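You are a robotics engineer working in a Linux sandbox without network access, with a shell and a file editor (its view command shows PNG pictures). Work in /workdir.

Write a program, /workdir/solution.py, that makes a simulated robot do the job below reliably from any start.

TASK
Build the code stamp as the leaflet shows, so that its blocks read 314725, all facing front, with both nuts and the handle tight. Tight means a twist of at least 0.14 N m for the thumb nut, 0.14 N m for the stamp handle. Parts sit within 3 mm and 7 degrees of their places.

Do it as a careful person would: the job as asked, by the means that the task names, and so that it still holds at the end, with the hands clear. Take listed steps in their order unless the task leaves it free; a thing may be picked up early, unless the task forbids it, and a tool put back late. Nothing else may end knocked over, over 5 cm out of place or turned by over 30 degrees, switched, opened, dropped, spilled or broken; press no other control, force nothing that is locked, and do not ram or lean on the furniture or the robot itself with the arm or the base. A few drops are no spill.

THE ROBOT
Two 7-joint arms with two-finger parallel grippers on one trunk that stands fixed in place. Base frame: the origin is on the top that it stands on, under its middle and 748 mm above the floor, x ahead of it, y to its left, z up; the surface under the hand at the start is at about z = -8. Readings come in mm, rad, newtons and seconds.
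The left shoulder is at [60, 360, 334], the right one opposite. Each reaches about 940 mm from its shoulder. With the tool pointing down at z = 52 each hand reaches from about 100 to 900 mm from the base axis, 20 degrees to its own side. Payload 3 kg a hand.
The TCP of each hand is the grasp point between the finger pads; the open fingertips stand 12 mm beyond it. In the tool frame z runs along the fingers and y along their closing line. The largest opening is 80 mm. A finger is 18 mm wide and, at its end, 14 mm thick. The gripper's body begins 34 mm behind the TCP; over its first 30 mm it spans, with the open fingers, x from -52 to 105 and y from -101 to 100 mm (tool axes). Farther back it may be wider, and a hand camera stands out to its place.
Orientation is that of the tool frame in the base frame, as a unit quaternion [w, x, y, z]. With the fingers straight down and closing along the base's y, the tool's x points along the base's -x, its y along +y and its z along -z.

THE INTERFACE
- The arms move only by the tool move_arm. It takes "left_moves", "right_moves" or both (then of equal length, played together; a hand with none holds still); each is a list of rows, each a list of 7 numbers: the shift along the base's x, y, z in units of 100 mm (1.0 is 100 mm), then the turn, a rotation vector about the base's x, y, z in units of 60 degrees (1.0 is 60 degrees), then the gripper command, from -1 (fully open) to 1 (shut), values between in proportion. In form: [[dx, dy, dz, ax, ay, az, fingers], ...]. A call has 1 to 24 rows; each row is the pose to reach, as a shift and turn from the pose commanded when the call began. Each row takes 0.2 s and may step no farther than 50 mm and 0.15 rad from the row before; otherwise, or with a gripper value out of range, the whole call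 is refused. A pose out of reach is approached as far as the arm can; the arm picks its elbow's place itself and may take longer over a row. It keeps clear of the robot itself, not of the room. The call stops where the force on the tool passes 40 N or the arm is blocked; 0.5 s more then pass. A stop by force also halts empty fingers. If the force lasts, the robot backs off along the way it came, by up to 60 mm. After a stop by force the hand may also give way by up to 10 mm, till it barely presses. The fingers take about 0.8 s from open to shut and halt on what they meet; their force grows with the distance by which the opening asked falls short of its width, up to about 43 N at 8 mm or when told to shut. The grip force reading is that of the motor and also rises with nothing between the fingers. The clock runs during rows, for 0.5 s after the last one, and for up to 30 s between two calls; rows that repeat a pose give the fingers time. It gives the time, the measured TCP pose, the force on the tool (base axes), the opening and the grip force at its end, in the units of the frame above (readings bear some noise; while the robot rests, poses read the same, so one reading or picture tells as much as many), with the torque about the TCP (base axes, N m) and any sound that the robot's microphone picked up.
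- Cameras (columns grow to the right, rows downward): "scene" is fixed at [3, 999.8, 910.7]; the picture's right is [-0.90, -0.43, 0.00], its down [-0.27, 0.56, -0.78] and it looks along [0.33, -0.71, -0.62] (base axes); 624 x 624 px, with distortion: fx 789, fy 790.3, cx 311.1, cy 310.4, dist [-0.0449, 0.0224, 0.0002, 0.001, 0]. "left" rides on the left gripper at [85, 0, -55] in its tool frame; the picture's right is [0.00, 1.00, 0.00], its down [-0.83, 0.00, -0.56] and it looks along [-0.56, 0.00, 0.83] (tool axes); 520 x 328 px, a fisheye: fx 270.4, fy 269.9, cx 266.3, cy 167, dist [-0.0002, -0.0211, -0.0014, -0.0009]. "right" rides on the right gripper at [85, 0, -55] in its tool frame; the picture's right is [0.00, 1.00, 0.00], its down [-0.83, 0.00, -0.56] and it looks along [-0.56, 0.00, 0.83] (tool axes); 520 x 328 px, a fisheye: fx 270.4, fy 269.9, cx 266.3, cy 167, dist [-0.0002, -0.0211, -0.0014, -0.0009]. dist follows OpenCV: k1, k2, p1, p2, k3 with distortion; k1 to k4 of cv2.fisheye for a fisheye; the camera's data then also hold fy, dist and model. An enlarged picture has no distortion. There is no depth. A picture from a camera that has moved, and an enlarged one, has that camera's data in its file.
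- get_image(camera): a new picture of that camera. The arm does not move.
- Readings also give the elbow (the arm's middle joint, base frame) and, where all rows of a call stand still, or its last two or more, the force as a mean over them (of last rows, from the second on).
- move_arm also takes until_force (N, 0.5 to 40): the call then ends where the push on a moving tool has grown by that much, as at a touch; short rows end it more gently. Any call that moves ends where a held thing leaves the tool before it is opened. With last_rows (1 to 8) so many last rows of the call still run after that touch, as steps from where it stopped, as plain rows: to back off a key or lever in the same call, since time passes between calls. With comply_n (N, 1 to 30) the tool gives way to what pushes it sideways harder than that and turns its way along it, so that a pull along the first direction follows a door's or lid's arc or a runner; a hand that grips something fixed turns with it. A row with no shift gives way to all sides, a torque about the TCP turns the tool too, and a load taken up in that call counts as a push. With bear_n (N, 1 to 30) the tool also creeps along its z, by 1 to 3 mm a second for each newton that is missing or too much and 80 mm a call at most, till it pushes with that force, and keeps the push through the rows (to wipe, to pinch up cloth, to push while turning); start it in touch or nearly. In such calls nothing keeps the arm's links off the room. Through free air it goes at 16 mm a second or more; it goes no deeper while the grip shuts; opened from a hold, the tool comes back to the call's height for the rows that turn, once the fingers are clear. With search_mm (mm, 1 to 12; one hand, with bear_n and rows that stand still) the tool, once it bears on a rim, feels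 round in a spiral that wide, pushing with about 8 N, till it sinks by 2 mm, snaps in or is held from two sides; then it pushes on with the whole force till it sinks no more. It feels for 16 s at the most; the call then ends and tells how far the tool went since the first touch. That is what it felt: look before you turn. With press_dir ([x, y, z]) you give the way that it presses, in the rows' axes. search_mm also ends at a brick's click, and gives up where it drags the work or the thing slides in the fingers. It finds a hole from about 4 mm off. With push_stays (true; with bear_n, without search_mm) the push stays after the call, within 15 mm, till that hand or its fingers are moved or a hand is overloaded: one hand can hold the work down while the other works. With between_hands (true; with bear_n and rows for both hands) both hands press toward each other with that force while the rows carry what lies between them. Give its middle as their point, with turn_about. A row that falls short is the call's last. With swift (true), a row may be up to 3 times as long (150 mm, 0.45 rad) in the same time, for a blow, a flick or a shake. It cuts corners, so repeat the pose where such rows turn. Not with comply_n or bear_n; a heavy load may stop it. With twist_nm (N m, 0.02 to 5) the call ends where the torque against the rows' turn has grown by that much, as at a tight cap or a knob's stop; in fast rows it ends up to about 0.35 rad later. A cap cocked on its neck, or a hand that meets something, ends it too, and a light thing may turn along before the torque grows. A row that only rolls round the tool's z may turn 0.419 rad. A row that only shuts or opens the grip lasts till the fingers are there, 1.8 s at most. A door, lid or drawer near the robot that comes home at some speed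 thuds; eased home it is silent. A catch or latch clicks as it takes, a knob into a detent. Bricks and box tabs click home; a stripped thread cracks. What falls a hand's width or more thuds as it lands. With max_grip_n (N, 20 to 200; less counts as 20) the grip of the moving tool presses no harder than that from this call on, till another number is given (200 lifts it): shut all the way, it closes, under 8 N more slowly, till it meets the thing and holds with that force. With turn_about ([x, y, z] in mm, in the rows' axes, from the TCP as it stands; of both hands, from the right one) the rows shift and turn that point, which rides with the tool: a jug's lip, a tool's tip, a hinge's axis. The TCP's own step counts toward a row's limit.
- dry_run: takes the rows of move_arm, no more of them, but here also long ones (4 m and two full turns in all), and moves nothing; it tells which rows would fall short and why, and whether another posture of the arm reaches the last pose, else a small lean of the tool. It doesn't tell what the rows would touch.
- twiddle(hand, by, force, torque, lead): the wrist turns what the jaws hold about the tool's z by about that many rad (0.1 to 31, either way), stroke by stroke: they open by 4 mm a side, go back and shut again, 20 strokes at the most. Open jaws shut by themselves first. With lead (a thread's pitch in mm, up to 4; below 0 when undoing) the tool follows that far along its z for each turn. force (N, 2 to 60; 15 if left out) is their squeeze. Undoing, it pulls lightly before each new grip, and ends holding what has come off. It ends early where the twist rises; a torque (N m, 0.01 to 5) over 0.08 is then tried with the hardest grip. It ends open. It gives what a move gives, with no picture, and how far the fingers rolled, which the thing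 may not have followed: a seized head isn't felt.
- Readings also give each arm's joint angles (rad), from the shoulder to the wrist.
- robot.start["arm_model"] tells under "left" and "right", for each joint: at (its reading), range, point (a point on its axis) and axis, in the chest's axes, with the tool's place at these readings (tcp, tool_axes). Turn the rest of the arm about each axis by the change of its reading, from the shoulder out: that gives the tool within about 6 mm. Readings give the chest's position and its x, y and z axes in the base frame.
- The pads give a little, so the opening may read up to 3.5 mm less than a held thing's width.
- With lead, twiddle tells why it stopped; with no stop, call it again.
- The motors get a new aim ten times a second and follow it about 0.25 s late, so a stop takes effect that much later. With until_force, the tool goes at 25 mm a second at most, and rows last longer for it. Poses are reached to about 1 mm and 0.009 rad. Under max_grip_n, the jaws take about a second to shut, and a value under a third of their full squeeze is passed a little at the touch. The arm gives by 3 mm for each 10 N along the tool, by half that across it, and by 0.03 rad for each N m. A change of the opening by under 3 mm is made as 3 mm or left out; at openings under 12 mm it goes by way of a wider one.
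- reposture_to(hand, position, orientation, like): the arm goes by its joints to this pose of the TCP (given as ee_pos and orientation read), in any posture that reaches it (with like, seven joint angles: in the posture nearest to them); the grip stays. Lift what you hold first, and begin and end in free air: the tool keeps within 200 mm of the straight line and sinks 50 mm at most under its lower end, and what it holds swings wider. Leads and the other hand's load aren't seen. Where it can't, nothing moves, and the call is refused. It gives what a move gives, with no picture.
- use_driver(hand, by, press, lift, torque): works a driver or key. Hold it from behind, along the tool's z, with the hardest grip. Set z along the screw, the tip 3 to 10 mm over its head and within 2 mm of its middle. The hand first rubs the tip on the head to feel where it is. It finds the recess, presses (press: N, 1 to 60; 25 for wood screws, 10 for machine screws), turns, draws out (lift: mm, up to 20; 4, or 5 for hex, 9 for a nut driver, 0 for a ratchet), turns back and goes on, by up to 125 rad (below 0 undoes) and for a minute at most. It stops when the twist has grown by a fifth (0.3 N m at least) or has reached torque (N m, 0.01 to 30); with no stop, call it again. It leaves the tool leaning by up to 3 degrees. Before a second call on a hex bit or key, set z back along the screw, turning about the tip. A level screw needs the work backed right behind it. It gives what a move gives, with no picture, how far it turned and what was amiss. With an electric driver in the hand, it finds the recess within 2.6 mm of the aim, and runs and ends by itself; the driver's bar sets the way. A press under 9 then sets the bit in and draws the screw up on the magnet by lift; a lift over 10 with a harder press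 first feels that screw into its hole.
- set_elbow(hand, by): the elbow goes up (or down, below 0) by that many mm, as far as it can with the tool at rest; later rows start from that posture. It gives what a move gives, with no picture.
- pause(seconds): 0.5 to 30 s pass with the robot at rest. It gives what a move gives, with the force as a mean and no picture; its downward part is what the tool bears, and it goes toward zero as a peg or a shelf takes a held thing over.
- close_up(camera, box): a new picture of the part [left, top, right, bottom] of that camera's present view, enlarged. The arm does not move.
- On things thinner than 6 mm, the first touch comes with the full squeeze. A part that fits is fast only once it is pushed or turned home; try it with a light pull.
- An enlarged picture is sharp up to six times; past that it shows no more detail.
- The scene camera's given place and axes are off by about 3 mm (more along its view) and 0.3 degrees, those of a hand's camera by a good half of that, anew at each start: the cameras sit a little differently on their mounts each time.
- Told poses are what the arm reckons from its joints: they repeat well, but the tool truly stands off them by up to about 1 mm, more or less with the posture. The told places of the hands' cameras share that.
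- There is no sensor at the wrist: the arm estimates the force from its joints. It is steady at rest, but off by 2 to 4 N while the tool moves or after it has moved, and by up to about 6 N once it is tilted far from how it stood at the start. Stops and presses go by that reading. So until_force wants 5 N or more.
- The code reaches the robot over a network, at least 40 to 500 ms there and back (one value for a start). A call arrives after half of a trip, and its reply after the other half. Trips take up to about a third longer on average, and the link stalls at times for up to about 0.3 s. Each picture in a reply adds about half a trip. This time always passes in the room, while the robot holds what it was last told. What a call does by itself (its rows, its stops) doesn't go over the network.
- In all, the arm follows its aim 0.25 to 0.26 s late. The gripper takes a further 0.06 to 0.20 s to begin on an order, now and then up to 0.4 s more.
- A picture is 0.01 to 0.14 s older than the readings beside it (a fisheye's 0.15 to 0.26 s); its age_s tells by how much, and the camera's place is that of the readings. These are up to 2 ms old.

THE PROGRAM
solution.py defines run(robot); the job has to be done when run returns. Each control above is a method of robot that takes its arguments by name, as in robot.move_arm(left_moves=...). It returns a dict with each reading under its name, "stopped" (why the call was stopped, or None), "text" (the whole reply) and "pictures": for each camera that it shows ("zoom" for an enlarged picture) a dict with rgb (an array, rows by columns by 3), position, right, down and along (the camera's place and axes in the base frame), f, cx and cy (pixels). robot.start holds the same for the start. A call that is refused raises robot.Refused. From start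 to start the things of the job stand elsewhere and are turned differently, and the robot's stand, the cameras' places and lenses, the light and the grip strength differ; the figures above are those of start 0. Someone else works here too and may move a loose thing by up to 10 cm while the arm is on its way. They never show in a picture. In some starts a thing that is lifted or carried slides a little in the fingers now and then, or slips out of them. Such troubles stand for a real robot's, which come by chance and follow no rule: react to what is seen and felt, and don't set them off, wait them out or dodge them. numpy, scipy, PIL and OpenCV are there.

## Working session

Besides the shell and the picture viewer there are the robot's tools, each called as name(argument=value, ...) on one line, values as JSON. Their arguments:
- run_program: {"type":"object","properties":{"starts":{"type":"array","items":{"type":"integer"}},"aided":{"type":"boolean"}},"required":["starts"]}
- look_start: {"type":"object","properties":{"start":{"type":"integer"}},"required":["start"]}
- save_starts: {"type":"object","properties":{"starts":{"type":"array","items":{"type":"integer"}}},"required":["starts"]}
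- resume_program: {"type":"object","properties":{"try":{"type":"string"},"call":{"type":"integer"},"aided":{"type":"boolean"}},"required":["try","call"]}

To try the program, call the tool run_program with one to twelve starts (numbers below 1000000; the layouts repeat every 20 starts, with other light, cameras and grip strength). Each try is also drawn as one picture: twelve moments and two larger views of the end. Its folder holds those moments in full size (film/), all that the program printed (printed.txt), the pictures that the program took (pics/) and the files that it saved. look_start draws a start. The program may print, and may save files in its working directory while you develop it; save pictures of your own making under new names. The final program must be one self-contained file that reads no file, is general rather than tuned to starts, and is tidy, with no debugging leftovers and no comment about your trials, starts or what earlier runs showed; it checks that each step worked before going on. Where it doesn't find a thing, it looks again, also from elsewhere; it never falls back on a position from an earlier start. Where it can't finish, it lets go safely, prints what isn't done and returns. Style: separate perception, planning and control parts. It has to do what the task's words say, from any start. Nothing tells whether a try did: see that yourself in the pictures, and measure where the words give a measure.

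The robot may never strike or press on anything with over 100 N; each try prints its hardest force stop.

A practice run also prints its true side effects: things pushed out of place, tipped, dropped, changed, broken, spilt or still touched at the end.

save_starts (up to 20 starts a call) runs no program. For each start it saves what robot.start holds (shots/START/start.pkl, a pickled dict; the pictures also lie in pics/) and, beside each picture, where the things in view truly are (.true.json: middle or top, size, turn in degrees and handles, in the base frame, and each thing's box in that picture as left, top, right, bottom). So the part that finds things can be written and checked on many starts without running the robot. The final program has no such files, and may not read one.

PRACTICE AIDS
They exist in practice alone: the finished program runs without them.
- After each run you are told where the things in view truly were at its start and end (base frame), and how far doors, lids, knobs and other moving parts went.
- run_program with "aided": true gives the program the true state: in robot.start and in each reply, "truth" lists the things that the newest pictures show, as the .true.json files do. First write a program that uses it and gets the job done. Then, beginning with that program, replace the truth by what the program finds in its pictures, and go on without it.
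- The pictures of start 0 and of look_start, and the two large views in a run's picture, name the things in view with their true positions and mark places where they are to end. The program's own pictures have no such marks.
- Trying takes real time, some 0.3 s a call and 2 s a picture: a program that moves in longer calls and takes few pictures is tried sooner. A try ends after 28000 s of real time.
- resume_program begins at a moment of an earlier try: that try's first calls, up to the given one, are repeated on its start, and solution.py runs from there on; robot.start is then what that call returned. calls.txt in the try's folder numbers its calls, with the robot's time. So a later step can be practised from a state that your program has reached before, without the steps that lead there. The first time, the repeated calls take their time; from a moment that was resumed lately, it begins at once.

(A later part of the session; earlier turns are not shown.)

```bash
cd /workdir && cat src/00_header.py src/10_geometry.py src/20_models.py
```

```text
"""Builds the code stamp: six number blocks, the back plate, two thumb nuts and the handle.

The hand cameras are calibrated on the stamp frame. Every part is then found by its colour,
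measured by fitting its model to edges, picked, measured again in the fingers, put in place
and checked. A part that has fallen over is stood up first.

Sections: geometry, models, perception, planning, control, the job. Lengths are in mm.
"""

from dataclasses import dataclass, replace
from functools import cache, cached_property
from itertools import islice, pairwise, product

import cv2
import numpy as np
from scipy.fft import dctn, idctn
from scipy.spatial.transform import Rotation

CODE = "314725"


# ----------------------------------------------------------------------------
# Geometry
# ----------------------------------------------------------------------------

UP = np.array([0.0, 0.0, 1.0])


def unit(v):
    v = np.asarray(v, float)
    return v / np.maximum(np.linalg.norm(v, axis=-1, keepdims=True), 1e-12)


def turn(axis, degrees):
    """Rotation matrix about 'x', 'y' or 'z'."""
    return Rotation.from_euler(axis, degrees, degrees=True).as_matrix()


def from_rotvec(w):
    return Rotation.from_rotvec(w).as_matrix()


def to_rotvec(R):
    return Rotation.from_matrix(R).as_rotvec()


def angle_between(a, b):
    return np.degrees(np.arccos(np.clip(unit(a) @ unit(b), -1, 1)))


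def swing(a, b):
    """The smallest rotation that takes direction a to direction b."""
    axis = np.cross(a, b)
    if np.linalg.norm(axis) < 1e-9:
        axis = np.cross(a, [0.3, 0.8, 0.52])
    return from_rotvec(unit(axis) * np.radians(angle_between(a, b)))


def heading(v):
    return np.degrees(np.arctan2(v[1], v[0]))


def wrap(degrees):
    return (degrees + 180.0) % 360.0 - 180.0


class Pose:
    """A rigid transform: rotation R and position p (mm)."""

    def __init__(self, R=None, p=(0, 0, 0)):
        self.R = np.eye(3) if R is None else np.array(R, float)
        self.p = np.array(p, float)

    def __matmul__(self, other):
        return Pose(self.R @ other.R, self.R @ other.p + self.p)

    def __call__(self, points):
        return np.asarray(points, float) @ self.R.T + self.p

    def inverse(self):
        return Pose(self.R.T, -self.R.T @ self.p)

    def local(self, points):
        return (np.asarray(points, float) - self.p) @ self.R

    def shifted(self, by):
        return Pose(self.R, self.p + by)

    def raised(self, height):
        return self.shifted(UP * height)

    def at_height(self, z):
        return Pose(self.R, [self.p[0], self.p[1], z])

    def nudged(self, step):
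        """Shifted by step[:3] and turned about its own origin by step[3:]."""
        return Pose(from_rotvec(step[3:]) @ self.R, self.p + step[:3])

    def step_to(self, other):
        return np.r_[other.p - self.p, to_rotvec(other.R @ self.R.T)]

    def gap_to(self, other):
        """Distance (mm) and angle (degrees) to another pose."""
        step = self.step_to(other)
        return np.linalg.norm(step[:3]), np.degrees(np.linalg.norm(step[3:]))

    @property
    def yaw(self):
        return heading(self.R[:, 0])

    @property
    def tilt(self):
        return angle_between(self.R[:, 2], UP)


# Kinds of edges: against the background, within the part, and round a hole.
OUTLINE, CREASE, HOLE = 0, 1, 2


class Box:
    """A box with rounded edges, given by two opposite corners."""

    def __init__(self, low, high, bevel=0.0, spacing=1.5, counts=None):
        self.low, self.high, self.bevel = np.array(low, float), np.array(high, float), bevel
        self.spacing, self.counts = spacing, counts

    @cached_property
    def ridges(self):
        """Points on the edges of the unrounded core, with their faces' normals."""
        middle, half = (self.low + self.high) / 2, (self.high - self.low) / 2
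        rows = []
        for k, s, t in product(range(3), (-1, 1), (-1, 1)):
            along, first, second = np.eye(3)[k], s * np.eye(3)[k - 1], t * np.eye(3)[k - 2]
            count = self.counts[k] if self.counts else max(2, int(2 * half[k] / self.spacing))
            for x in np.linspace(-1, 1, count) * (half[k] - min(1.5, half[k] / 2)):
                point = middle + (half - self.bevel) * (first + second) + x * along
                rows.append([point, along, first, second])
        return np.array(rows).transpose(1, 0, 2)

    def edges(self, eye):
        points, along, first, second = self.ridges
        sight = eye - points
        faces = ((sight * first).sum(1) > self.bevel) * 1 + ((sight * second).sum(1) > self.bevel)
        normals = unit(np.cross(along, sight))
        normals *= np.sign((normals * (first + second)).sum(1) + 1e-9)[:, None]
        outward = np.where((faces == 1)[:, None], normals, unit(first + second))
        kinds = np.where(faces == 1, OUTLINE, CREASE)
        return points + self.bevel * outward, normals, kinds, faces > 0

    def distance(self, points):
        middle, half = (self.low + self.high) / 2, (self.high - self.low) / 2
        beyond = np.abs(points - middle) - half + self.bevel
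        return (np.linalg.norm(np.maximum(beyond, 0), axis=-1)
                + np.minimum(beyond.max(-1), 0) - self.bevel)

    @cached_property
    def hulls(self):
        return [np.array(list(product(*zip(self.low, self.high))))]

    def surface(self, spacing):
        """Points all over the faces."""
        lines = [np.linspace(a, b, int(np.ceil((b - a) / spacing)) + 1) for a, b in zip(self.low, self.high)]
        points = np.stack(np.meshgrid(*lines), -1).reshape(-1, 3)
        return points[((points == self.low) | (points == self.high)).any(1)]


class Lathe:
    """A turned solid about a line parallel to z; profile rows are (radius, z), rising."""

    def __init__(self, profile, centre=(0, 0), spacing=1.5):
        self.profile = np.array(profile, float)
        self.centre = np.array([*centre, 0.0])
        self.spacing = spacing

    @cached_property
    def skin(self):
        """Points along the closed profile, and outward normals there."""
        line = np.vstack([[0, self.profile[0, 1]], self.profile, [0, self.profile[-1, 1]]])
        points, normals = [], []
        for a, b in pairwise(line):
            length = np.linalg.norm(b - a)
            if length > 1e-6:
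                for t in np.linspace(0, 1, max(2, int(length / self.spacing) + 1)):
                    points.append(a + t * (b - a))
                    normals.append([(b - a)[1] / length, (a - b)[0] / length])
        return np.array(points), np.array(normals)

    def edges(self, eye):
        points, normals = self.skin
        count = max(16, int(2 * np.pi * points[:, 0].max() / self.spacing))
        around = np.linspace(0, 2 * np.pi, count + 1)
        radial = np.stack([np.cos(around), np.sin(around), 0 * around], -1)[:, None]
        grid = self.centre + radial * points[:, :1] + UP * points[:, 1:]
        facing = radial * normals[:, :1] + UP * normals[:, 1:]
        seen = ((eye - grid) * facing).sum(-1)
        found, outward = [], []
        for a, b in ((np.s_[:-1], np.s_[1:]), (np.s_[:-1, :-1], np.s_[:-1, 1:])):
            flips = seen[a] * seen[b] < 0
            t = (seen[a][flips] / (seen[a][flips] - seen[b][flips]))[:, None]
            found.append(grid[a][flips] * (1 - t) + grid[b][flips] * t)
            outward.append(unit(facing[a][flips] * (1 - t) + facing[b][flips] * t))
        found, outward = np.vstack(found), np.vstack(outward)
        return found, outward, np.full(len(found), OUTLINE), np.ones(len(found), bool)

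    def distance(self, points):
        """Distance to the surface, near enough for hiding and clearance tests."""
        radii, heights = self.profile.T
        z = points[..., 2]
        radius = np.linalg.norm((points - self.centre)[..., :2], axis=-1)
        side = radius - np.interp(z, heights, radii)
        ends = np.maximum(heights[0] - z, z - heights[-1])
        return (np.hypot(np.maximum(side, 0), np.maximum(ends, 0))
                + np.minimum(np.maximum(side, ends), 0))

    @cached_property
    def hulls(self):
        around = np.linspace(0, 2 * np.pi, 20, endpoint=False)
        ring = np.stack([np.cos(around), np.sin(around), 0 * around], -1)
        rings = [self.centre + ring * r + UP * z for r, z in self.profile]
        return [np.vstack(pair) for pair in pairwise(rings)]


class Rim:
    """A line drawn on a face that looks along +z (or -z), such as the lip of a hole."""

    def __init__(self, points, tangents, centre, kind, facing=1):
        self.points, self.tangents = np.array(points, float), np.array(tangents, float)
        self.centre, self.kind, self.facing = np.array(centre, float), kind, facing

    @classmethod
    def circle(cls, centre, radius, count, kind=HOLE, facing=1):
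        around = np.linspace(0, 2 * np.pi, count, endpoint=False)
        radial = np.stack([np.cos(around), np.sin(around), 0 * around], -1)
        return cls(centre + radius * radial, np.cross(UP, radial), centre, kind, facing)

    @classmethod
    def rectangle(cls, centre, width, depth, count=6):
        points, tangents = [], []
        half = np.array([width, depth, 0]) / 2
        for k, side, t in product((0, 1), (-1, 1), np.linspace(-0.75, 0.75, count)):
            points.append(centre + half * (side * np.eye(3)[k] + t * np.eye(3)[1 - k]))
            tangents.append(np.eye(3)[1 - k])
        return cls(points, tangents, centre, HOLE)

    def edges(self, eye):
        sight = unit(eye - self.points)
        normals = unit(np.cross(self.tangents, sight))
        normals *= np.sign((normals * (self.points - self.centre)).sum(1))[:, None]
        return self.points, normals, np.full(len(sight), self.kind), sight[:, 2] * self.facing > 0.2


class Shape:
    """The solids of a part and the rims on them, in the part's own frame."""

    MARCH = np.r_[1.0:10:1.0, 10:40:2.0, 40:100:4.0]

    def __init__(self, solids, rims=(), unseen=()):
        self.drawn = list(solids) + list(rims)
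        self.solids = list(solids) + list(unseen)
        self.hulls = [hull for solid in self.solids for hull in solid.hulls]
        self.corners = np.vstack(self.hulls)
        self.middle = (self.corners.min(0) + self.corners.max(0)) / 2
        self.radius = np.linalg.norm(self.corners - self.middle, axis=1).max()

    def distance(self, points):
        return np.min([solid.distance(points) for solid in self.solids], axis=0)

    def blocks(self, points, directions):
        """Whether rays from the points run into the shape."""
        steps = points[:, None] + directions[:, None] * self.MARCH[:, None]
        return self.distance(steps).min(1) < -0.15

    def edges(self, eye):
        """Edge points seen from the eye, their outward normals across the sight, and kinds."""
        points, normals, kinds, shown = map(np.concatenate, zip(*(d.edges(eye) for d in self.drawn)))
        points, normals, kinds = points[shown], normals[shown], kinds[shown]
        sight = unit(eye - points)
        backed = (kinds == OUTLINE) & self.blocks(points + 0.4 * normals, -sight)
        kinds = np.where(backed, CREASE, kinds)
        shown = ~self.blocks(points, sight)
        return points[shown], normals[shown], kinds[shown]


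# ----------------------------------------------------------------------------
# Models of the kit and of the gripper
# ----------------------------------------------------------------------------

# The frame's origin is the middle of its top face: x runs along the row, -y is the front.
BOARD_Z, TABLE_Z = -19.0, -31.0
POCKETS_X = (np.arange(6) - 2.5) * 20.0
POSTS_X = (-74.0, 74.0)
POST_TOP, PLATE_TOP, STUD_HEIGHT = 33.0, 23.0, 10.0
CLEAR_Z = 62.0

FRAME = Shape(
    [Box([-86, -18, -14], [86, 18, 0], 0.3, counts=(44, 10, 3))]
    + [Lathe([(2.8, 0), (2.8, 21), (3, 21.2), (3, 32.2), (2.2, POST_TOP)], (x, 0), 2.5) for x in POSTS_X],
    [Rim.rectangle(np.array([x, 0, 0]), 15.0, 18.9) for x in POCKETS_X],
    unseen=[Box([min(68 * s, 95 * s), -27, BOARD_Z], [max(68 * s, 95 * s), 27, -4]) for s in (-1, 1)])

BLOCK = Shape(
    [Box([-8.5, -12, 0.9], [8.5, 12, 16], 0.6), Box([-7.1, -9.1, -13], [7.1, 9.1, 3], 0.5)],
    unseen=[Box([-5.5, -7.5, -16], [5.5, 7.5, -13])])

# The print on the blocks' tops, one character to the mm, with the bar at the front.
DIGITS = dict(zip("3147250", np.float32([[[mark == "#" for mark in word] for word in line.split()] for line in """\
............  ............  ............  ............  ............  ............  ............
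...#####....  ......###...  ....#####...  ..########..  ....#####...  ..########..  ....####....
..#######...  .....####...  ....#####...  ..########..  ...#######..  ..########..  ...######...
..########..  ...######...  ...######...  ..########..  ..########..  ..########..  ..########..
.####.####..  ...######...  ...######...  ......####..  ..####.####.  ..####......  ..########..
.####..###..  ...#.####...  ...######...  ......####..  ..###..####.  ..###.......  ..###..###..
......####..  .....####...  ...##.###...  ......###...  ..###..####.  ..#######...  ..###..###..
.....#####..  .....####...  ..###.###...  .....####...  ..###..####.  ..########..  ..###..###..
.....####...  .....####...  ..###.###...  .....####...  .......###..  ..########..  ..###..###..
.....#####..  .....####...  ..###.###...  ....####....  ......####..  ..###..####.  ..###..###..
......####..  .....####...  ..##..###...  ....####....  .....####...  .......####.  ..###..###..
.......###..  .....####...  .###..###...  ....####....  ....####....  .......####.  ..###..###..
.####..###..  .....####...  .#########..  ...####.....  ....####....  ..###..####.  ..###..###..
.####..###..  .....####...  .#########..  ...####.....  ...####.....  ..###..####.  ..###..###..
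.####.####..  .....####...  .#########..  ...####.....  ...###......  ..###..###..  ..########..
..########..  .....####...  ......####..  ...####.....  ..#########.  ..########..  ..########..
..#######...  .....####...  ......###...  ...####.....  ..#########.  ..########..  ...######...
...#####....  .....####...  ......###...  ...####.....  ..#########.  ...######...  ....####....
............  ............  ............  ............  ............  ............  ............
.##########.  .##########.  .##########.  .##########.  .##########.  .##########.  .##########.
.##########.  .##########.  .##########.  .##########.  .##########.  .##########.  .##########.
............  ............  ............  ............  ............  ............  ............
""".splitlines()]).swapaxes(0, 1)))

PLATE = Shape(
    [Box([-86, -14, -8], [86, 14, 0], 0.4, counts=(44, 10, 3)),
     Lathe([(4, 0), (4, STUD_HEIGHT - 0.8), (3.2, STUD_HEIGHT)], spacing=2.0)],
    [Rim.circle(np.array([x, 0, 0]), 3.9, 14, CREASE) for x in POSTS_X])

NUT = Shape(
    [Lathe([(8, -7.5), (8, -3.5), (12.9, -3.49), (12.9, 7.5)], spacing=1.0)],
    [Rim.circle(np.array([0, 0, 7.5 * s]), 3.3, 32, HOLE, s) for s in (-1, 1)])

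HANDLE = Shape(
    [Lathe([(13, 0), (13, 12.9), (12.3, 12.91), (9.3, 24.3), (10.6, 33.4), (17.9, 46), (17.9, 60.8),
            (16.6, 64), (9.7, 70), (1, 71.5)])],
    [Rim.circle(np.array([0, 0, 12.9]), 13, 54, CREASE)])

# The ends of the posts and of the stud that stand out of the plate, by their x in the frame.
THREADS = {x: Shape([Lathe([(radius, PLATE_TOP - 4), (radius, POST_TOP - 0.9), (radius - 0.8, POST_TOP)], (x, 0), 0.6)],
                    unseen=[Box([x - 12, -14, PLATE_TOP - 8], [x + 12, 14, PLATE_TOP + 1])])
           for x, radius in ((POSTS_X[0], 3), (POSTS_X[1], 3), (0, 4))}

# The kit's board with its ribs, rests and peg; the leaflet and the wall behind it, the basket on its left.
BOARD = Box([-390, -120, TABLE_Z], [390, 180, BOARD_Z])
BENCH = Shape(
    [BOARD]
    + [Box([x - 11, y - 14, BOARD_Z], [x + 11, y + 14, BOARD_Z + 6])
       for x in (-150, -200, -250, -300) for y in (-50, 20)]
    + [Box([x - 5, 29, BOARD_Z], [x + 5, 71, BOARD_Z + 10]) for x in (180, 280)]
    + [Box([291, -46, BOARD_Z], [299, -38, BOARD_Z + 9])]
    + [Box([-280, 195 + 14 * k, TABLE_Z], [280, 700, 10 + 40 * k]) for k in range(7)]
    + [Box([-700, 400, TABLE_Z], [700, 700, 900]), Box([-700, -70, TABLE_Z], [-405, 700, 36]),
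       Box([-700, -50, TABLE_Z], [-437, 700, 60]), Box([-700, -50, TABLE_Z], [-455, 700, 90])])


@dataclass(eq=False)
class Kind:
    """What parts of one kind have in common; all in the part's own frame."""

    shape: Shape
    rests: list     # directions that can point up when it lies on the board, upright first
    topples: list   # for each of these, the tilt from which it still settles there
    sides: list     # ways to close the fingers on it: (angle about z, width)
    holds: list     # (height of the spot between the pads, how far that lies beyond the TCP)
    entry: float    # how far above its place it meets the pocket, post or stud
    pitch: float = 0.0


ALL_ROUND = list(range(0, 360, 15))
BLOCKS = Kind(BLOCK, [UP, [1, 0, 0], [0, 1, 0], -UP], [4, 24, 20, 0],
              [(90, 24), (270, 24), (0, 17), (180, 17)], [(8.5, 6), (9, 9), (12, 9)], entry=17)
PLATES = Kind(PLATE, [UP], [28], [(90, 28), (270, 28)], [(-4, 6), (-4, 10)], entry=18)
NUTS = Kind(NUT, [UP, [0, 1, 0], -UP], [26, 10, 0],
            [(angle, 26) for angle in ALL_ROUND], [(2, 4.5), (2, 8), (-1, 8)], entry=10, pitch=1.0)
HANDLES = Kind(HANDLE, [UP, [0, 0.994, 0.108]], [0, 16],
               [(angle, 36) for angle in ALL_ROUND], [(53.5, 3), (53.5, 7)], entry=10, pitch=1.25)

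# The turns about z that leave a part as it was.
SPINS = {BLOCKS: [0], PLATES: [0, 180], NUTS: ALL_ROUND[::2], HANDLES: ALL_ROUND[::2]}


# The tool frame with the fingers straight down and the camera towards the robot.
DOWN = np.diag([-1.0, 1.0, -1.0])
FINGER_TIP = 12.0


def mirrored(low, high):
    """The box between two corners and its mirror image in y."""
    return [Box(low, high), Box([low[0], -high[1], low[2]], [high[0], -low[1], high[2]])]


def pads(gap):
    return mirrored([-9, gap / 2, -6], [9, gap / 2 + 9.5, FINGER_TIP])


def fingers(gap):
    return (mirrored([-9, gap / 2, -6], [9, gap / 2 + 14, FINGER_TIP])
            + mirrored([-10, gap / 2 + 6, -16], [10, gap / 2 + 20, -6])
            + mirrored([-11, gap / 2 + 10, -34], [11, gap / 2 + 26, -16]))


HAND_BODY = [Box([-20, -102, -60], [20, 102, -34]), Box([-29, -102, -103], [29, 102, -60]),
             Box([-52, -22, -85], [-28, 22, -42]), Box([72, -15, -78], [107, 15, -40]),
             Box([-46, -92, -150], [46, 92, -103]), Box([-60, -60, -260], [60, 60, -150])]
HAND_POINTS = np.vstack([box.surface(9.0) for box in HAND_BODY])


@cache
def finger_points(gap):
    return np.vstack([box.surface(4.0) for box in fingers(gap)])


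UPPER_ARM, FOREARM, WRIST = 327.0, 393.0, 207.0
LOWER_BALL = np.array([turn("z", yaw) @ turn("y", tilt) @ -UP
                       for tilt in range(0, 91, 18) for yaw in np.linspace(0, 360, 1 + tilt // 5)])
```

```bash
cd /workdir && cat src/40_planning.py src/50_control.py
```

```text
# ----------------------------------------------------------------------------
# Planning
# ----------------------------------------------------------------------------

MOST_LEAN = 68.0

# With the TCP here, either upper arm stands upright and can turn about itself while the hand rests.
HUB = np.array([360.0, 0.0, 200.0])
HUB_JOINTS = [0.87, 0.0, 0.0, 2.48, 0.0, 0.69, -0.69]


def tool_axes(yaw, lean=0.0):
    """Fingers down, camera looking along `yaw`; a positive lean lifts the camera's side."""
    return turn("z", yaw) @ turn("y", lean) @ DOWN


def split_axes(R):
    """A tool orientation as its yaw and its lean (a rotation vector in the yawed axes)."""
    lean = swing(-UP, R[:, 2]) if R[2, 2] > -1 + 1e-10 else np.eye(3)
    yawed = lean.T @ R @ DOWN
    return heading(yawed[:, 0]), yawed.T @ to_rotvec(lean)


def easy_yaw(arm, pose):
    """The yaw that puts the last joint in the middle of its range, at the place of a pose."""
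    return heading(pose([0, 0, -WRIST]) - arm.shoulder) + 45 * arm.sense


def sweep(arm, start, end):
    """Waypoints from one pose to another: round the shoulder, and within the wrist's range."""
    ends = []
    for pose, roll in ((start, arm.roll if start.gap_to(arm.aim)[1] < 1 else 0), (end, 0)):
        reach = pose.p - arm.shoulder
        yaw, lean = split_axes(pose.R)
        easy = easy_yaw(arm, pose) + roll
        ends.append([np.hypot(*reach[:2]), heading(reach), pose.p[2], easy + wrap(yaw - easy), *lean])
    ends = np.array(ends)
    count = 1 + int(max(start.gap_to(end)[0] / 70, start.gap_to(end)[1] / 30, np.ptp(ends[:, 3]) / 30))
    return [Pose(turn("z", yaw) @ from_rotvec(lean) @ DOWN,
                 arm.shoulder + turn("z", azimuth) @ [radius, 0, 0]).at_height(z)
            for radius, azimuth, z, yaw, *lean in np.linspace(*ends, count + 1)[1:]]


def paced(waypoints, step):
    """Rows along the waypoints, at most `step` mm apart, that start and end gently."""
    moves = [a.step_to(b) for a, b in pairwise(waypoints)]
    lengths = [max(np.linalg.norm(m[:3]) / step, np.linalg.norm(m[3:]) / 0.135, 1e-6) for m in moves]
    marks = np.r_[0, np.cumsum(lengths)]
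    speeds = np.r_[0.3, 0.7, np.ones(max(0, int(np.ceil(marks[-1] - 2)))), 0.7, 0.3]
    rows = []
    for done in np.cumsum(speeds) / speeds.sum() * marks[-1]:
        k = min(np.searchsorted(marks, done, "right") - 1, len(moves) - 1)
        rows.append(waypoints[k].nudged(moves[k] * (done - marks[k]) / lengths[k]))
    return rows


def arm_points(arm, tool):
    """Points on the wrist and the lower forearm for a pose of the tool, with the elbow up."""
    flange = wrist = tool([0, 0, -WRIST])
    for _ in range(3):
        span = np.clip(np.linalg.norm(wrist - arm.shoulder), 100, UPPER_ARM + FOREARM - 1)
        along = unit(wrist - arm.shoulder)
        foot = (span ** 2 + UPPER_ARM ** 2 - FOREARM ** 2) / (2 * span)
        elbow = arm.shoulder + foot * along + np.sqrt(UPPER_ARM ** 2 - foot ** 2) * unit(UP - along[2] * along)
        forearm = unit(elbow - wrist)
        axis = unit(np.cross(forearm, tool.R[:, 2]))
        wrist = flange + 88 * np.cross(tool.R[:, 2], axis)
    centres = [wrist + side * axis + up * forearm for side, up in
               ((-10, 0), (30, 0), (75, 0), (65, 60), (45, 120), (10, 180), (0, 240))]
    return (np.array([*centres, (wrist + flange) / 2])[:, None] + 60 * LOWER_BALL).reshape(-1, 3)


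class Terrain:
    """A height map of the bench and the parts on it; and columns (place, radius) to keep out of."""

    HALF = 700

    def __init__(self, frame, things, columns):
        self.frame, self.columns, self.grown = frame, columns, {}
        hulls = [frame.local(pose(hull)) for pose, shape in things for hull in shape.hulls]
        self.heights = np.full((2 * self.HALF, 2 * self.HALF), TABLE_Z, np.float32)
        for hull in sorted(hulls, key=lambda hull: hull[:, 2].max()):
            outline = cv2.convexHull(np.int32(np.round(hull[:, :2]) + self.HALF))
            cv2.fillConvexPoly(self.heights, outline, float(hull[:, 2].max()))

    def room(self, points, margin):
        """How far points are above all that lies within `margin` mm of them."""
        if margin not in self.grown:
            self.grown[margin] = cv2.dilate(self.heights, disc(margin))
        local = self.frame.local(points)
        cells = np.clip(np.round(local[:, :2]).astype(int) + self.HALF, 0, 2 * self.HALF - 1)
        return (local[:, 2] - self.grown[margin][cells[:, 1], cells[:, 0]]).min()

    def slack(self, arm, tool, opening, margin):
        """How far the robot could sink from a pose before it comes too close to something."""
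        hand = tool(HAND_POINTS)
        if any(np.linalg.norm((hand - place)[:, :2], axis=1).min() < radius for place, radius in self.columns):
            return -np.inf
        return min(self.room(tool(finger_points(opening)), margin) - 1.0,
                   self.room(hand, margin + 3) - 3.0,
                   self.room(arm_points(arm, tool), 12) - 5.0)


def clear_of(frame, tool, load=()):
    """The pose, raised if need be so that hand and load pass over anything loose on the board."""
    lowest = frame.local(tool(np.vstack([HAND_POINTS, finger_points(80), *load])))[:, 2].min()
    return tool.raised(max(0.0, CLEAR_Z - lowest))


def routes(arm, terrain, start, end, load=()):
    """Lists of waypoints up from one pose, over the bench and down to another.

    The first goes directly; the second turns the hand over the frame, where there is most room.
    """
    def over_frame(pose):
        swung = heading(terrain.frame.p - arm.shoulder) - heading(pose.p - arm.shoulder)
        return Pose(turn("z", swung) @ pose.R, terrain.frame.p).at_height(pose.p[2])

    first, last = (clear_of(terrain.frame, pose, load) for pose in (start, end))
    steep = []
    for stops in ([first, last], [first, over_frame(first), over_frame(last), last]):
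        path = [clear_of(terrain.frame, pose, load) for a, b in pairwise(stops) for pose in sweep(arm, a, b)]
        lifts = [max(0.0, -terrain.slack(arm, pose, 80, 12), *(10 - terrain.room(pose(points), 15) for points in load))
                 for pose in path]
        if max(lifts) < 150:
            steep.append([first, *(pose.raised(lift) for pose, lift in zip(path, lifts)), end])
        if max(lifts) < 40:
            yield steep.pop()
    yield from steep


def hardship(arm, tool):
    """How near a pose brings the wrist to the ends of the arm's reach or to the other arm's base."""
    flange = tool([0, 0, -WRIST])[:2]
    outward = flange - arm.shoulder[:2]
    reach = np.linalg.norm(outward)
    room = min(np.linalg.norm(flange - back * outward / reach - arm.shoulder[:2] * [1, -1]) for back in (0, 88))
    excess = np.maximum([reach - 750, 345 - reach, 250 - room], 0) / [35, 20, 35]
    return np.inf if excess.max() > 2.3 else excess @ excess


def strain(arm, tool):
    """How awkward a pose is for an arm; infinite where it can't be taken."""
    roll = abs(wrap(split_axes(tool.R)[0] - easy_yaw(arm, tool)))
    lean = angle_between(tool.R[:, 2], -UP)
    return np.inf if roll > 158 or lean > MOST_LEAN else (roll / 110) ** 2 + (lean / 50) ** 2 + hardship(arm, tool)


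def viewpoints(arm, terrain, target, stances, skew):
    """Poses of the tool for a look at a target, the easiest first, all turned by `skew` degrees.

    A stance is the camera's distance, its slant from the vertical and the tool's lean.
    """
    poses = []
    for (distance, slant, lean), aside in product(stances, (0, 50, 25, -25, 75, 100, -50, 130, -80, 155, 180)):
        yaw = heading(target - arm.shoulder) + arm.sense * aside + skew
        R = tool_axes(yaw, lean)
        eye = target + turn("z", yaw) @ turn("y", -slant) @ (UP * distance)
        pose = clear_of(terrain.frame, Pose(R, eye - R @ arm.mount.p))
        if hardship(arm, pose) < np.inf and terrain.slack(arm, pose, 80, 6) > 0:
            poses.append(pose)
    return sorted(poses, key=lambda pose: round(hardship(arm, pose)))


def peering(arm, tool, point):
    """The pose shifted level, so that the camera sees a point past the fingers and their load."""
    offset, sight = point - tool(arm.mount.p), tool.R @ [-0.32, 0, 1]
    return tool.shifted(offset - sight * offset[2] / sight[2])


def way_out(tool):
    """The steepest direction in which the fingers can leave a part without touching it."""
    return unit(UP - tool.R[2, 1] * tool.R[:, 1])


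@dataclass(eq=False)
class Grip:
    """A way to hold a part: the tool's pose in the part's frame. Taken askew, it is wider by `play`."""

    tool: Pose
    width: float
    cost: float
    play: float = 0.0

    @property
    def opening(self):
        return self.width + self.play + 12

    @property
    def slanted(self):
        return self.tool.tilt < 175


@dataclass
class Transfer:
    """A part is taken by a grip and put in a pose: its place in the stamp, or one on the board."""

    grip: Grip
    target: Pose
    final: bool
    cost: float


def square_grips(part, slants):
    """Grips with the pads flat on the part; a fallen part may also be taken a little above its middle."""
    lifts = (0, 3.5) if part.pose.tilt > 45 else (0,)
    for (angle, width), slant in product(part.kind.sides, slants):
        R = tool_axes(angle - 90, slant)
        slope = part.pose.R[2] @ R[:, 1]
        for (rank, (height, depth)), lift in product(enumerate(part.kind.holds), lifts):
            cost = rank + lift / 2 + (width < part.kind.sides[0][1]) + (slope / 0.1) ** 2
            yield Grip(Pose(R, UP * height + lift * part.pose.R[2] - depth * R[:, 2]), width, cost)


def rough_grips(part):
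    """Grips that are up to 30 degrees askew: good enough to get a part out of a tight corner."""
    spot = UP * part.kind.holds[0][0]
    normals = np.array([turn("z", angle)[:, 0] for angle, _ in part.kind.sides])
    for yaw, lean, roll in product(ALL_ROUND, range(-45, 46, 15), (0, -12, 12, -24, 24)):
        R = part.pose.R.T @ tool_axes(yaw, lean) @ turn("x", roll)
        side = np.argmax(normals @ R[:, 1])
        skew, width = angle_between(normals[side], R[:, 1]), part.kind.sides[side][1]
        if skew < (13 if part.kind is PLATES else 31):
            for rank, depth in enumerate((7, 11, 14)):
                yield Grip(Pose(R, spot - depth * R[:, 2]), width, 2 * rank + (skew / 10) ** 2, 1 + skew // 4)


def free_grips(arm, terrain, part, grips, margin):
    """Those of the grips that the hand has room for on a part as it lies, the best first."""
    rated = [replace(grip, cost=grip.cost + strain(arm, part.pose @ grip.tool))
             for grip in grips if grip.cost < 40 and part.pose.R[2] @ grip.tool.R[:, 2] < 0]
    for grip in sorted(rated, key=lambda grip: grip.cost):
        if grip.cost < 40 and terrain.slack(arm, part.pose @ grip.tool, grip.opening, margin) > 0:
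            yield grip


def final_transfers(arm, terrain, part, margin):
    """Ways to take a part straight to its place."""
    targets = [terrain.frame @ part.place @ Pose(turn("z", spin)) for spin in SPINS[part.kind]]
    grips = [grip for grip in square_grips(part, (0, 15, -15, 25, -25))
             if grip.width == part.kind.sides[0][1] and part.pose.tilt < 25]
    for grip in islice(free_grips(arm, terrain, part, grips, margin), 80):
        costs = [strain(arm, target @ grip.tool) + grip.slanted / 2 for target in targets]
        for k in np.argsort(costs)[:3]:
            if costs[k] < np.inf and all(terrain.slack(arm, targets[k] @ grip.tool, gap, 1) > 0
                                         for gap in (grip.width, grip.opening)):
                yield Transfer(grip, targets[k], True, grip.cost + costs[k])


def clearings(terrain, kind):
    """Spots on the bare board with room for a part and the fingers round it, the handiest first."""
    half = max(45, kind.shape.radius + 15)
    patch = Box([-half, -45, 0], [half, 45, 0]).surface(5.0)
    spots = [np.array([x, y, BOARD_Z]) for x, y in product(range(-180, 181, 45), (75, 110, -75))]
    spots.sort(key=lambda spot: np.linalg.norm((terrain.frame(spot) - HUB)[:2]) + 150 * (spot[1] > 100))
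    return [terrain.frame(spot) for spot in spots if terrain.room(terrain.frame(patch + spot), 1) > -1][:8]


def landings(kind, grip, lying):
    """Poses over a level top in which a held part may be let go, with their costs.

    It is best put upright, next best on its side, and at worst just as it lay.
    """
    held, options = DOWN @ grip.tool.R.T, [(lying, 80, 4)]
    for (face, up), sign in product(enumerate(kind.rests), (1, -1)):
        if grip.play or np.allclose(up, -UP) or (face == 0 and sign < 0):
            continue
        tip = to_rotvec(swing(held @ (unit(up) * [sign, sign, 1]), UP))
        for ease in {0, kind.topples[face] / 2, kind.topples[face]}:
            if 0 <= np.degrees(np.linalg.norm(tip)) - ease < MOST_LEAN:
                R = from_rotvec(tip - unit(tip) * np.radians(ease)) @ held
                options.append((R, 40 * (face > 0) + ease / 20, kind.topples[face] / 7))
    for R, cost, most_drop in options:
        pose = Pose(R, UP * resting_height(kind.shape, R) - R @ kind.shape.middle)
        tool = pose @ grip.tool
        drop = max(0, 1.5 - tool(finger_points(grip.opening))[:, 2].min(), 3.5 - tool(HAND_POINTS)[:, 2].min())
        if drop <= most_drop:
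            yield pose.raised(drop), cost + drop / 2 + ((180 - tool.tilt) / 70) ** 2


def set_downs(arm, terrain, kind, grip, lying, margin):
    """Ways to let a held part go in a clearing."""
    frame, spots = terrain.frame, clearings(terrain, kind)
    for pose, cost in sorted(landings(kind, grip, lying), key=lambda landing: landing[1])[:3]:
        transfers = []
        for (rank, spot), yaw in product(enumerate(spots), range(0, 360, 20)):
            target = Pose(turn("z", yaw), spot) @ pose
            askew = 0 if kind.pitch else min(abs(wrap(target.yaw + spin - frame.yaw)) for spin in SPINS[kind])
            extra = strain(arm, target @ grip.tool) + rank / 4 + askew / (10 if kind is PLATES else 90)
            transfers.append(Transfer(grip, target, False, grip.cost + cost + extra))
        transfers.sort(key=lambda transfer: transfer.cost)
        free = (transfer for transfer in transfers[:60] if transfer.cost < np.inf
                and terrain.slack(arm, transfer.target @ grip.tool, grip.opening, margin) > 0)
        if best := list(islice(free, 4)):
            return best
    return []


def relocations(arm, terrain, part, margin):
    """Ways to move a part to a clearing, standing it up if it has fallen over."""
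    def promise(grip):
        return grip.cost + min((cost for _, cost in landings(part.kind, grip, part.pose.R)), default=np.inf)

    grips = list(free_grips(arm, terrain, part, square_grips(part, range(-175, 181, 5)), margin))
    for grip in dict.fromkeys(sorted(grips, key=promise)[:30] + grips[:6]):
        yield from set_downs(arm, terrain, part.kind, grip, part.pose.R, margin)


def extrications(arm, terrain, part, margin):
    """Ways to lift a part that can't be taken squarely over to a clearing."""
    for grip in islice(free_grips(arm, terrain, part, rough_grips(part), margin), 24):
        yield from set_downs(arm, terrain, part.kind, grip, part.pose.R, margin)


# Ways to move a part with the room (mm) that they leave round the fingers, in order of preference.
TACTICS = [(final_transfers, 6), (final_transfers, 3), (relocations, 6), (relocations, 3), (extrications, 4),
           (final_transfers, 1), (relocations, 1), (extrications, 1)]


# ----------------------------------------------------------------------------
# Control
# ----------------------------------------------------------------------------

class Setback(Exception):
    """A step didn't work out; it may be tried again."""


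class Defeat(Exception):
    """The job can't be finished."""


class Link:
    """The robot and its newest readings."""

    def __init__(self, robot):
        self.robot, self.reading = robot, robot.start

    def call(self, control, **arguments):
        try:
            reply = getattr(self.robot, control)(**arguments)
        except self.robot.Refused as refusal:
            raise Setback(f"{control} was refused: {refusal}") from refusal
        if "left_ee_pos" in reply:
            self.reading = reply
        return reply


class Arm:
    """One arm with its gripper and camera. Keeps track of the pose last commanded."""

    def __init__(self, link, side):
        self.link, self.side = link, side
        self.sense = -1 if side == "left" else 1
        start = link.robot.start
        self.model = start["arm_model"][side]
        self.shoulder = np.array(start["chest position"]) + self.model["point"][0]
        self.rest = Pose(tool_axes(0), [400, -390 * self.sense, 620])
        self.hub = Pose(tool_axes(90 * self.sense), HUB)
        self.offset = np.zeros(3)   # where this arm finds things, against where the other does
        self.lens = start["pictures"][side]
        self.mount = self.pose.inverse() @ camera_pose(self.lens)
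        self.correction, self.white = Pose(), np.ones(3)
        self.aim, self.aim_checks = self.pose, 3
        self.opening = 80.0

    def read(self, name):
        return np.array(self.link.reading[f"{self.side}_{name}"], float)

    @property
    def pose(self):
        w, x, y, z = self.read("orientation")
        return Pose(Rotation.from_quat([x, y, z, w]).as_matrix(), self.read("ee_pos"))

    @property
    def gap(self):
        return float(self.read("finger_gap"))

    @property
    def force(self):
        return self.read("ft_force")

    @property
    def roll(self):
        """How far (degrees of yaw) the last joint is from the middle of its range."""
        return -self.sense * np.degrees(self.read("joint angles")[6] - np.mean(self.model["range"][6]))

    @property
    def twist(self):
        """How far (degrees) the upper arm is turned about itself."""
        return abs(np.degrees(self.read("joint angles")[2]))

    def rows(self, poses):
        steps = [self.aim.step_to(pose) / np.repeat([100, np.pi / 3], 3) for pose in poses]
        return {f"{self.side}_moves": [[*map(float, step), 1 - self.opening / 40] for step in steps]}

    def lose_aim(self):
        self.aim, self.aim_checks = self.pose, 0

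    def follow(self, poses, **options):
        """Goes through the poses, one row each; gives the reason for a stop, or None."""
        for first in range(0, len(poses), 20):
            batch = poses[first:first + 20]
            stopped = self.link.call("move_arm", **self.rows(batch), **options)["stopped"]
            distance, angle = batch[-1].gap_to(self.pose)
            if stopped or "bear_n" in options or distance > 8 or angle > 3:
                self.lose_aim()
                return stopped or (None if "bear_n" in options else "fell short")
            self.aim = batch[-1]
            if not options:
                self.aim_checks += 1
                self.aim = self.aim.nudged(self.aim.step_to(self.pose) / min(self.aim_checks, 6))
        return None

    def move(self, *waypoints, step=40.0):
        """Moves through free air."""
        stopped = self.follow(paced([self.aim, *waypoints], step))
        if stopped:
            raise Setback(f"the {self.side} arm was stopped: {stopped}")

    def feel(self, target, force, step):
        """Creeps towards a pose until something is touched; gives how far short it stopped."""
        move = self.aim.step_to(target)
        count = 1 + int(np.linalg.norm(move[:3]) / step)
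        self.follow([self.aim.nudged(move * (k + 1) / count) for k in range(count)], until_force=force)
        return self.pose.gap_to(target)[0]

    def reaches(self, waypoints):
        thinned = waypoints[::-1 - len(waypoints) // 24][::-1]
        return "fall short" not in self.link.call("dry_run", **self.rows(thinned))["text"]

    def raise_elbow(self):
        """Brings the elbow back over the line from shoulder to wrist, from which it drifts at work."""
        self.link.call("set_elbow", hand=self.side, by=200.0)
        self.lose_aim()

    def untwist(self):
        """Takes up the plain posture at the hub, from a pose in free air near it."""
        self.raise_elbow()
        x, y, z, w = Rotation.from_matrix(self.hub.R).as_quat().tolist()
        self.link.call("reposture_to", hand=self.side, position=HUB.tolist(), orientation=[w, x, y, z], like=HUB_JOINTS)
        self.lose_aim()

    def set_opening(self, opening):
        self.opening = float(np.clip(opening, 0, 80))
        self.link.call("move_arm", **self.rows([self.aim]))

    def twiddle(self, turns, pitch, **options):
        """Screws what is between the fingers; gives the turns made and the reason for a stop."""
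        reply = self.link.call("twiddle", hand=self.side, by=float(2 * np.pi * turns), lead=pitch, **options)
        self.lose_aim()
        self.opening = self.gap
        return reply["fingers rolled"] / (2 * np.pi), reply["stopped"]

    def turn_against(self, torque):
        """Turns the hand slowly clockwise, up to a torque; gives whether that was reached."""
        poses = [self.aim @ Pose(turn("z", degrees)) for degrees in range(3, 55, 3)]
        return "torque grew" in (self.follow(poses, twist_nm=torque) or "")

    def holds(self, grip):
        return self.opening == 0 and grip.width - 4 - grip.play < self.gap < grip.width + 3 + grip.play

    def look(self, points):
        """An enlarged picture of the given points, taken at rest."""
        self.link.call("pause", seconds=0.5)
        local = (self.pose @ self.mount).local(points)
        radial = np.linalg.norm(local[:, :2], axis=1, keepdims=True)
        pixels = self.lens["f"] * np.arctan2(radial, local[:, 2:]) * local[:, :2] / np.maximum(radial, 1e-6)
        pixels += [self.lens["cx"], self.lens["cy"]]
        size = np.array(self.lens["rgb"].shape[1::-1])
        low = np.clip(pixels.min(0), 0, size - 80)
        high = np.clip(pixels.max(0), low + 30, size)
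        data = self.link.call("close_up", camera=self.side, box=[*map(int, low), *map(int, high)])
        data = data["pictures"]["zoom"]
        return Picture(data, camera_pose(data) @ self.correction, self.pose, self.gap, self.white)
```

```bash
cd /workdir && sed -n 1,330p src/60_job.py
```

```text
# ----------------------------------------------------------------------------
# The job
# ----------------------------------------------------------------------------

ATTEMPTS = 16
SEATED = 2.0    # the most that a part in its place may seem to stand too high

# Torques (N m) as the wrist estimates them: well over the 0.14 asked for, as that estimate is rough.
SEATING_TORQUE, FINAL_TORQUE = 0.26, 0.42

# The plate overhangs the blocks, so one nut screwed home alone levers it off the other post.
# Screwed parts are first run down to this height over their seats, and tightened afterwards.
SLACK = 0.8

# Camera stances (distance, slant, lean) for pictures of the board, of one part and of the stamp.
WIDE = [(330, 30, 0), (330, 15, 15), (330, 42, -12), (400, 42, -12)]
CLOSE = [(150, 28, 0), (175, 40, -8), (210, 48, -15), (190, 10, 20)]
OVERHEAD = [(210, 25, 0), (240, 15, 10)]

# The middles of the stretches of board that one wide picture covers, in the frame's axes.
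TILES = [(x, y) for y in (0, 120, -110) for x in (0, -240, 240)]


def surround(shape, pose, margin=12.0):
    """Points that enclose a shape with some room to spare."""
    return pose(shape.middle + (shape.corners - shape.middle) * (1 + margin / shape.radius))


def tile_at(x, y):
    return Box([x - 150, y - 125, TABLE_Z], [x + 150, y + 125, 40])


class Cell:
    """The robot at the bench: moves one arm at a time over it and keeps the bench's map true."""

    def __init__(self, robot):
        link = Link(robot)
        self.arms = [Arm(link, "left"), Arm(link, "right")]
        self.arm, self.bench = self.arms[1], None
        self.load = None        # the part in the fingers and the grip on it
        self.last_seen = None   # where the part being fitted was last
        self.shunned = None     # an arm that couldn't get at it
        self.frame_in_doubt = False
        self.rng = np.random.default_rng(0)     # so that a second attempt differs from the first

    def terrain(self, but=()):
        frame = self.bench.frame
        columns = [(arm.shoulder, 100) for arm in self.arms] + [(np.zeros(3), 75)]
        return Terrain(frame, [(frame, BENCH), *self.bench.things(but)], columns)

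    def load_points(self):
        return [self.load[1].tool.local(self.load[0].shape.corners)] if self.load else []

    def way(self, pose, terrain, after=()):
        """Waypoints to a pose, following on those given, that the arm can take; or None."""
        arm = self.arm
        paths = routes(arm, terrain, after[-1] if after else arm.aim, pose, self.load_points())
        return next((path for path in paths if arm.reaches([*after, *path])), None)

    def go(self, pose):
        """Moves to a pose: over the bench once that is known, and straight and high up before."""
        arm = self.arm
        path = self.way(pose, self.terrain()) if self.bench else [arm.aim.at_height(max(arm.aim.p[2], 320)), pose]
        if path is None:
            raise Setback("there is no clear way for the arm")
        arm.move(*path, step=25.0 if self.load else 40.0)

    def untangle(self, tolerated=45):
        """Near its base an arm twists up and runs out of joint travel; this undoes that."""
        arm = self.arm
        if arm.twist >= tolerated:
            try:
                self.go(arm.hub)
            except Setback:
                arm.follow(paced([arm.aim, arm.aim.at_height(HUB[2] + 50)], 40))
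            arm.untwist()

    def use(self, arm):
        """Parks the arm at work and takes the other."""
        if arm is not self.arm:
            self.untangle()
            self.go(self.arm.rest)
            self.arm.raise_elbow()
            if self.bench:
                self.bench.move_frame(self.bench.frame.shifted(arm.offset - self.arm.offset))
            self.arm = arm
            self.untangle(tolerated=0)

    def find_frame(self):
        """The frame's rough pose, from above the space in front of the robot."""
        arm = self.arm
        arm.set_opening(80)
        for x, y in ((300, 0), (300, 120), (300, -120), (400, 0), (220, 0)):
            centre, above = np.array([x, y, 25.0]), Pose(tool_axes(0), [max(x - 50, 250), y, 320])
            self.go(above)
            frame = find_frame(arm.look(centre + [[-130, -230, 0], [-130, 230, 0], [160, 0, 0]]), centre)
            if frame is not None:
                return frame
        raise Setback("the stamp frame wasn't found")

    def refind_frame(self):
        """Measures the frame afresh, as the board that it sits on may have been shifted."""
        bench, old = self.bench, self.bench.frame
        self.arm.set_opening(80)
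        pictures = [self.view(old.p, surround(FRAME, old, 40), OVERHEAD)]
        pictures.append(self.view(old.p, surround(FRAME, old, 40), OVERHEAD, pictures))
        frame, quality = measure_stamp(pictures, old, bench.fitted)
        if quality > PLAUSIBLE:
            bench.move_frame(frame)
        self.frame_in_doubt = False

    def calibrate(self):
        """Finds how the camera sits on the hand: from four sides of the frame, and by a touch."""
        arm, frame = self.arm, self.bench.frame
        arm.correction, pictures = Pose(), []
        arm.set_opening(80)
        self.untangle()
        for yaw in (0, 60, 120, 180):
            self.go(Pose(tool_axes(frame.yaw + 90 + arm.sense * yaw), frame([0, 0, 85])))
            pictures.append(arm.look(np.vstack([frame(FRAME.corners), arm.pose([[0, 55, -12], [0, -55, -12]])])))
        frame, support, mount = fit(FRAME, frame, pictures, stiffness(3, (0.15, 0.15, 1)), 6, calibrate=True)
        if support < PLAUSIBLE:
            raise Setback("the stamp frame isn't seen clearly")
        arm.white = board_white(pictures[0], frame)

        arm.set_opening(0)
        top = Pose(tool_axes(frame.yaw + 90 + arm.sense * 90), frame([0, 0, FINGER_TIP]))
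        self.go(top.raised(10))
        if arm.feel(top.raised(-6), force=7, step=0.8) < 1:
            raise Setback("the stamp frame wasn't felt")
        error = arm.pose.p[2] - top.p[2]
        arm.move(top.raised(80))
        arm.set_opening(80)
        arm.correction = mount @ Pose(p=(arm.mount @ mount).R.T @ [0, 0, -error])
        self.bench.move_frame(frame.raised(error))

    def view(self, target, points, stances, unlike=()):
        """A picture of the points round a target, from another side than the pictures `unlike`."""
        arm, terrain = self.arm, self.terrain()
        others = [(pose, shape) for pose, shape in self.bench.things() if shape.distance(pose.local(target)) > 3]

        def hidden(pose):
            sight = unit(pose(arm.mount.p) - target)
            return any(shape.blocks(place.local([target]), sight[None] @ place.R)[0] for place, shape in others)

        def fresh(pose):
            return all(angle_between(pose(arm.mount.p) - target, seen.camera.p - target) > 17 for seen in unlike)

        self.untangle()
        poses = viewpoints(arm, terrain, target, stances, self.rng.uniform(-10, 10))
        for pose in islice(filter(fresh, sorted(poses, key=hidden)), 24):
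            if path := self.way(pose, terrain):
                arm.move(*path)
                return arm.look(points)
        self.shunned = arm
        raise Setback(f"the {arm.side} camera can't get a view")

    def survey(self, x, y, unlike=()):
        """Looks for parts on a stretch of the board; gives the picture."""
        frame, tile = self.bench.frame, tile_at(x, y)
        self.arm.set_opening(80)
        picture = self.view(frame([x, y, BOARD_Z]), frame(tile.hulls[0]), WIDE, unlike)
        self.bench.survey(picture, tile)
        return picture

    def inspect(self, part, sighting):
        """Measures a part that has been sighted; gives whether it is really there."""
        bench, near = self.bench, sighting(part.shape.middle)
        self.use(self.arm_for(near, part))
        bench.presume(part, sighting)
        points = np.vstack([surround(part.shape, part.pose, 22), near + 34 * LOWER_BALL, near + 28 * UP])
        stances = [(distance + 40 * (part.kind is PLATES), *angles) for distance, *angles in CLOSE]
        pictures = [self.view(near, points, stances)]
        pictures.append(self.view(near, points, stances, pictures))
        pose, quality = measure(part, pictures, part.pose, bench.level, bench.things(but=[part]))
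        if part.digit and pose.tilt < 30:
            digit, forward, score = max((read_block(picture, pose) for picture in pictures), key=lambda read: read[2])
            quality *= digit == part.digit and score > LEGIBLE
            pose = pose @ Pose(turn("z", 0 if forward else 180))
        if quality < PLAUSIBLE:
            bench.forget(part)
            return False
        bench.pin(part, pose)
        self.last_seen = part.middle
        return True

    def arm_for(self, place, part):
        """The arm that best gets at a place; if it can be, one that also reaches the part's goal."""
        def leeway(arm, point):
            reach = np.linalg.norm((point - arm.shoulder)[:2])
            return min(reach - 310, 920 - reach)

        arms = [arm for arm in self.arms if arm is not self.shunned]
        arms = [arm for arm in arms if min(leeway(arm, place), leeway(arm, self.bench.goal(part).p)) > 0] or arms
        if self.arm in arms and leeway(self.arm, place) > 60:
            return self.arm
        return max(arms, key=lambda arm: leeway(arm, place))

    def find(self, part):
        """Finds and measures a part: outwards from where it was last seen, then from other sides."""
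        bench = self.bench
        near = np.clip(bench.frame.local(self.last_seen)[:2], [-300, -100], [300, 120])
        seen = {tile: [] for tile in sorted([tuple(near), *TILES], key=lambda tile: np.linalg.norm(tile - near))}
        for tile in list(seen) * 2:
            self.use(self.arm_for(bench.frame([*tile, 0]), part))
            seen[tile].append(self.survey(*tile, seen[tile]))
            while sightings := bench.candidates(part, tile_at(*tile)):
                if self.inspect(part, sightings[0]):
                    return
        raise Defeat(f"the {part.name} wasn't found")


class Assembly(Cell):
    """Puts the stamp together, part by part."""

    def __init__(self, robot):
        super().__init__(robot)
        self.tight = set()

    def prepare(self):
        """Finds the frame, calibrates both cameras on it and takes stock of the parts."""
        left, right = self.arms
        self.use(left)
        self.bench = Bench(self.find_frame())
        self.calibrate()
        self.survey(240, 0)
        by_left = self.bench.frame.p
        self.use(right)
        self.calibrate()
        right.offset = self.bench.frame.p - by_left
        self.survey(0, 0)
        self.survey(-240, 0)
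        return True

    def first_reachable(self, transfers, part):
        """The cheapest transfer, give or take a little, that the arm can carry out."""
        arm, terrain = self.arm, self.terrain(but=[part])
        transfers = sorted(transfers, key=lambda transfer: transfer.cost + self.rng.uniform(0, 0.3))
        picks, places = {}, 0
        for transfer in transfers:
            pick = arm.aim if self.load else part.pose @ transfer.grip.tool
            attitude = pick.R.tobytes()
            if attitude not in picks and len(picks) < 12:
                picks[attitude] = self.way(pick, terrain)
            if picks.get(attitude) and places < 12:
                places += 1
                if self.way(transfer.target @ transfer.grip.tool, terrain, picks[attitude]):
                    return transfer
        return None

    def plan(self, part):
        """Straight to the part's place if there is a way, else to a clearing first."""
        self.untangle()
        arm, terrain = self.arm, self.terrain(but=[part])
        for tactic, margin in TACTICS:
            if transfer := self.first_reachable(tactic(arm, terrain, part, margin), part):
                self.shunned = None
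                return transfer
        self.shunned = arm
        raise Setback(f"the {arm.side} hand finds no way to move it")

    def reach_round(self, part, grip):
        """Brings the open fingers round a part, after a last look at it."""
        arm, bench = self.arm, self.bench
        arm.set_opening(grip.opening)
        for tolerance in (1.2, 1.8, 2.5):
            tool = part.pose @ grip.tool
            self.go(clear_of(bench.frame, tool.shifted(30 * way_out(tool))))
            picture = arm.look(surround(part.shape, part.pose))
            pose, quality = remeasure(part, picture, part.pose, bench.things(but=[part]))
            if quality < PLAUSIBLE or part.pose.gap_to(pose)[1] > 6:
                raise Setback("it isn't where it was")
            shift = pose.p - part.pose.p
            steady = np.linalg.norm(shift) < tolerance
            bench.pin(part, part.pose.shifted(shift / 2 if steady else shift))
            if steady:
                break
        else:
            raise Setback("its place can't be made out")
        tool = part.pose @ grip.tool
        arm.follow(paced([arm.aim, tool.shifted(30 * way_out(tool)), tool], 8), until_force=8)
        if arm.pose.gap_to(tool)[0] > 2.5:
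            raise Setback("the fingers met something on the way down")

    def pick(self, part, grip):
        arm = self.arm
        self.reach_round(part, grip)
        self.load = part, replace(grip, tool=part.pose.inverse() @ arm.pose)
        arm.set_opening(0)
        self.bench.forget(part)
        self.check_hold()
        arm.move(arm.aim.raised(12), step=3)

    def check_hold(self):
        if not self.arm.holds(self.load[1]):
            raise Setback("it isn't between the fingers")

    def measure_load(self):
        """Looks how the part sits in the fingers now."""
        part, grip = self.load
        self.check_hold()
        picture = self.arm.look(surround(part.shape, (self.arm.pose @ grip.tool.inverse()).raised(-4), 16))
        held, quality = measure_held(part, picture, grip.tool.inverse(), self.bench.things(but=[part]))
        if quality < PLAUSIBLE:
            raise Setback("it doesn't sit in the fingers as it should")
        grip.tool = held.inverse()

    def measure_seat(self, tool):
        """Looks again at what the held part goes onto, from beside the pose in which it is let go."""
        arm, bench, (part, grip) = self.arm, self.bench, self.load
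        frame, above = bench.frame, clear_of(bench.frame, tool, self.load_points())
        if part.kind.pitch:
            thread = THREADS[part.place.p[0]]
            self.go(peering(arm, above, frame(thread.middle)))
            found, quality = measure_thread(thread, arm.look(surround(thread, frame, 20)), frame)
        else:
            self.go(above.shifted(45 * frame.R[:, 1]))
            hiders = [*bench.things(but=[FRAME, part]), (arm.pose @ grip.tool.inverse(), part.shape)]
            prior = stiffness((2, 2, 0.05), (0.02, 0.02, 0.2))
            found, quality, _ = fit(FRAME, frame, [arm.look(frame(FRAME.corners))], prior, 3, None, hiders)
        if quality < (CONVINCING if part.kind.pitch else 0.3):
            self.frame_in_doubt = True
            raise Setback("the frame isn't where it was")
        bench.move_frame(found)

    def let_go(self):
        arm, (part, grip) = self.arm, self.load
        self.bench.pin(part, arm.pose @ grip.tool.inverse())
```

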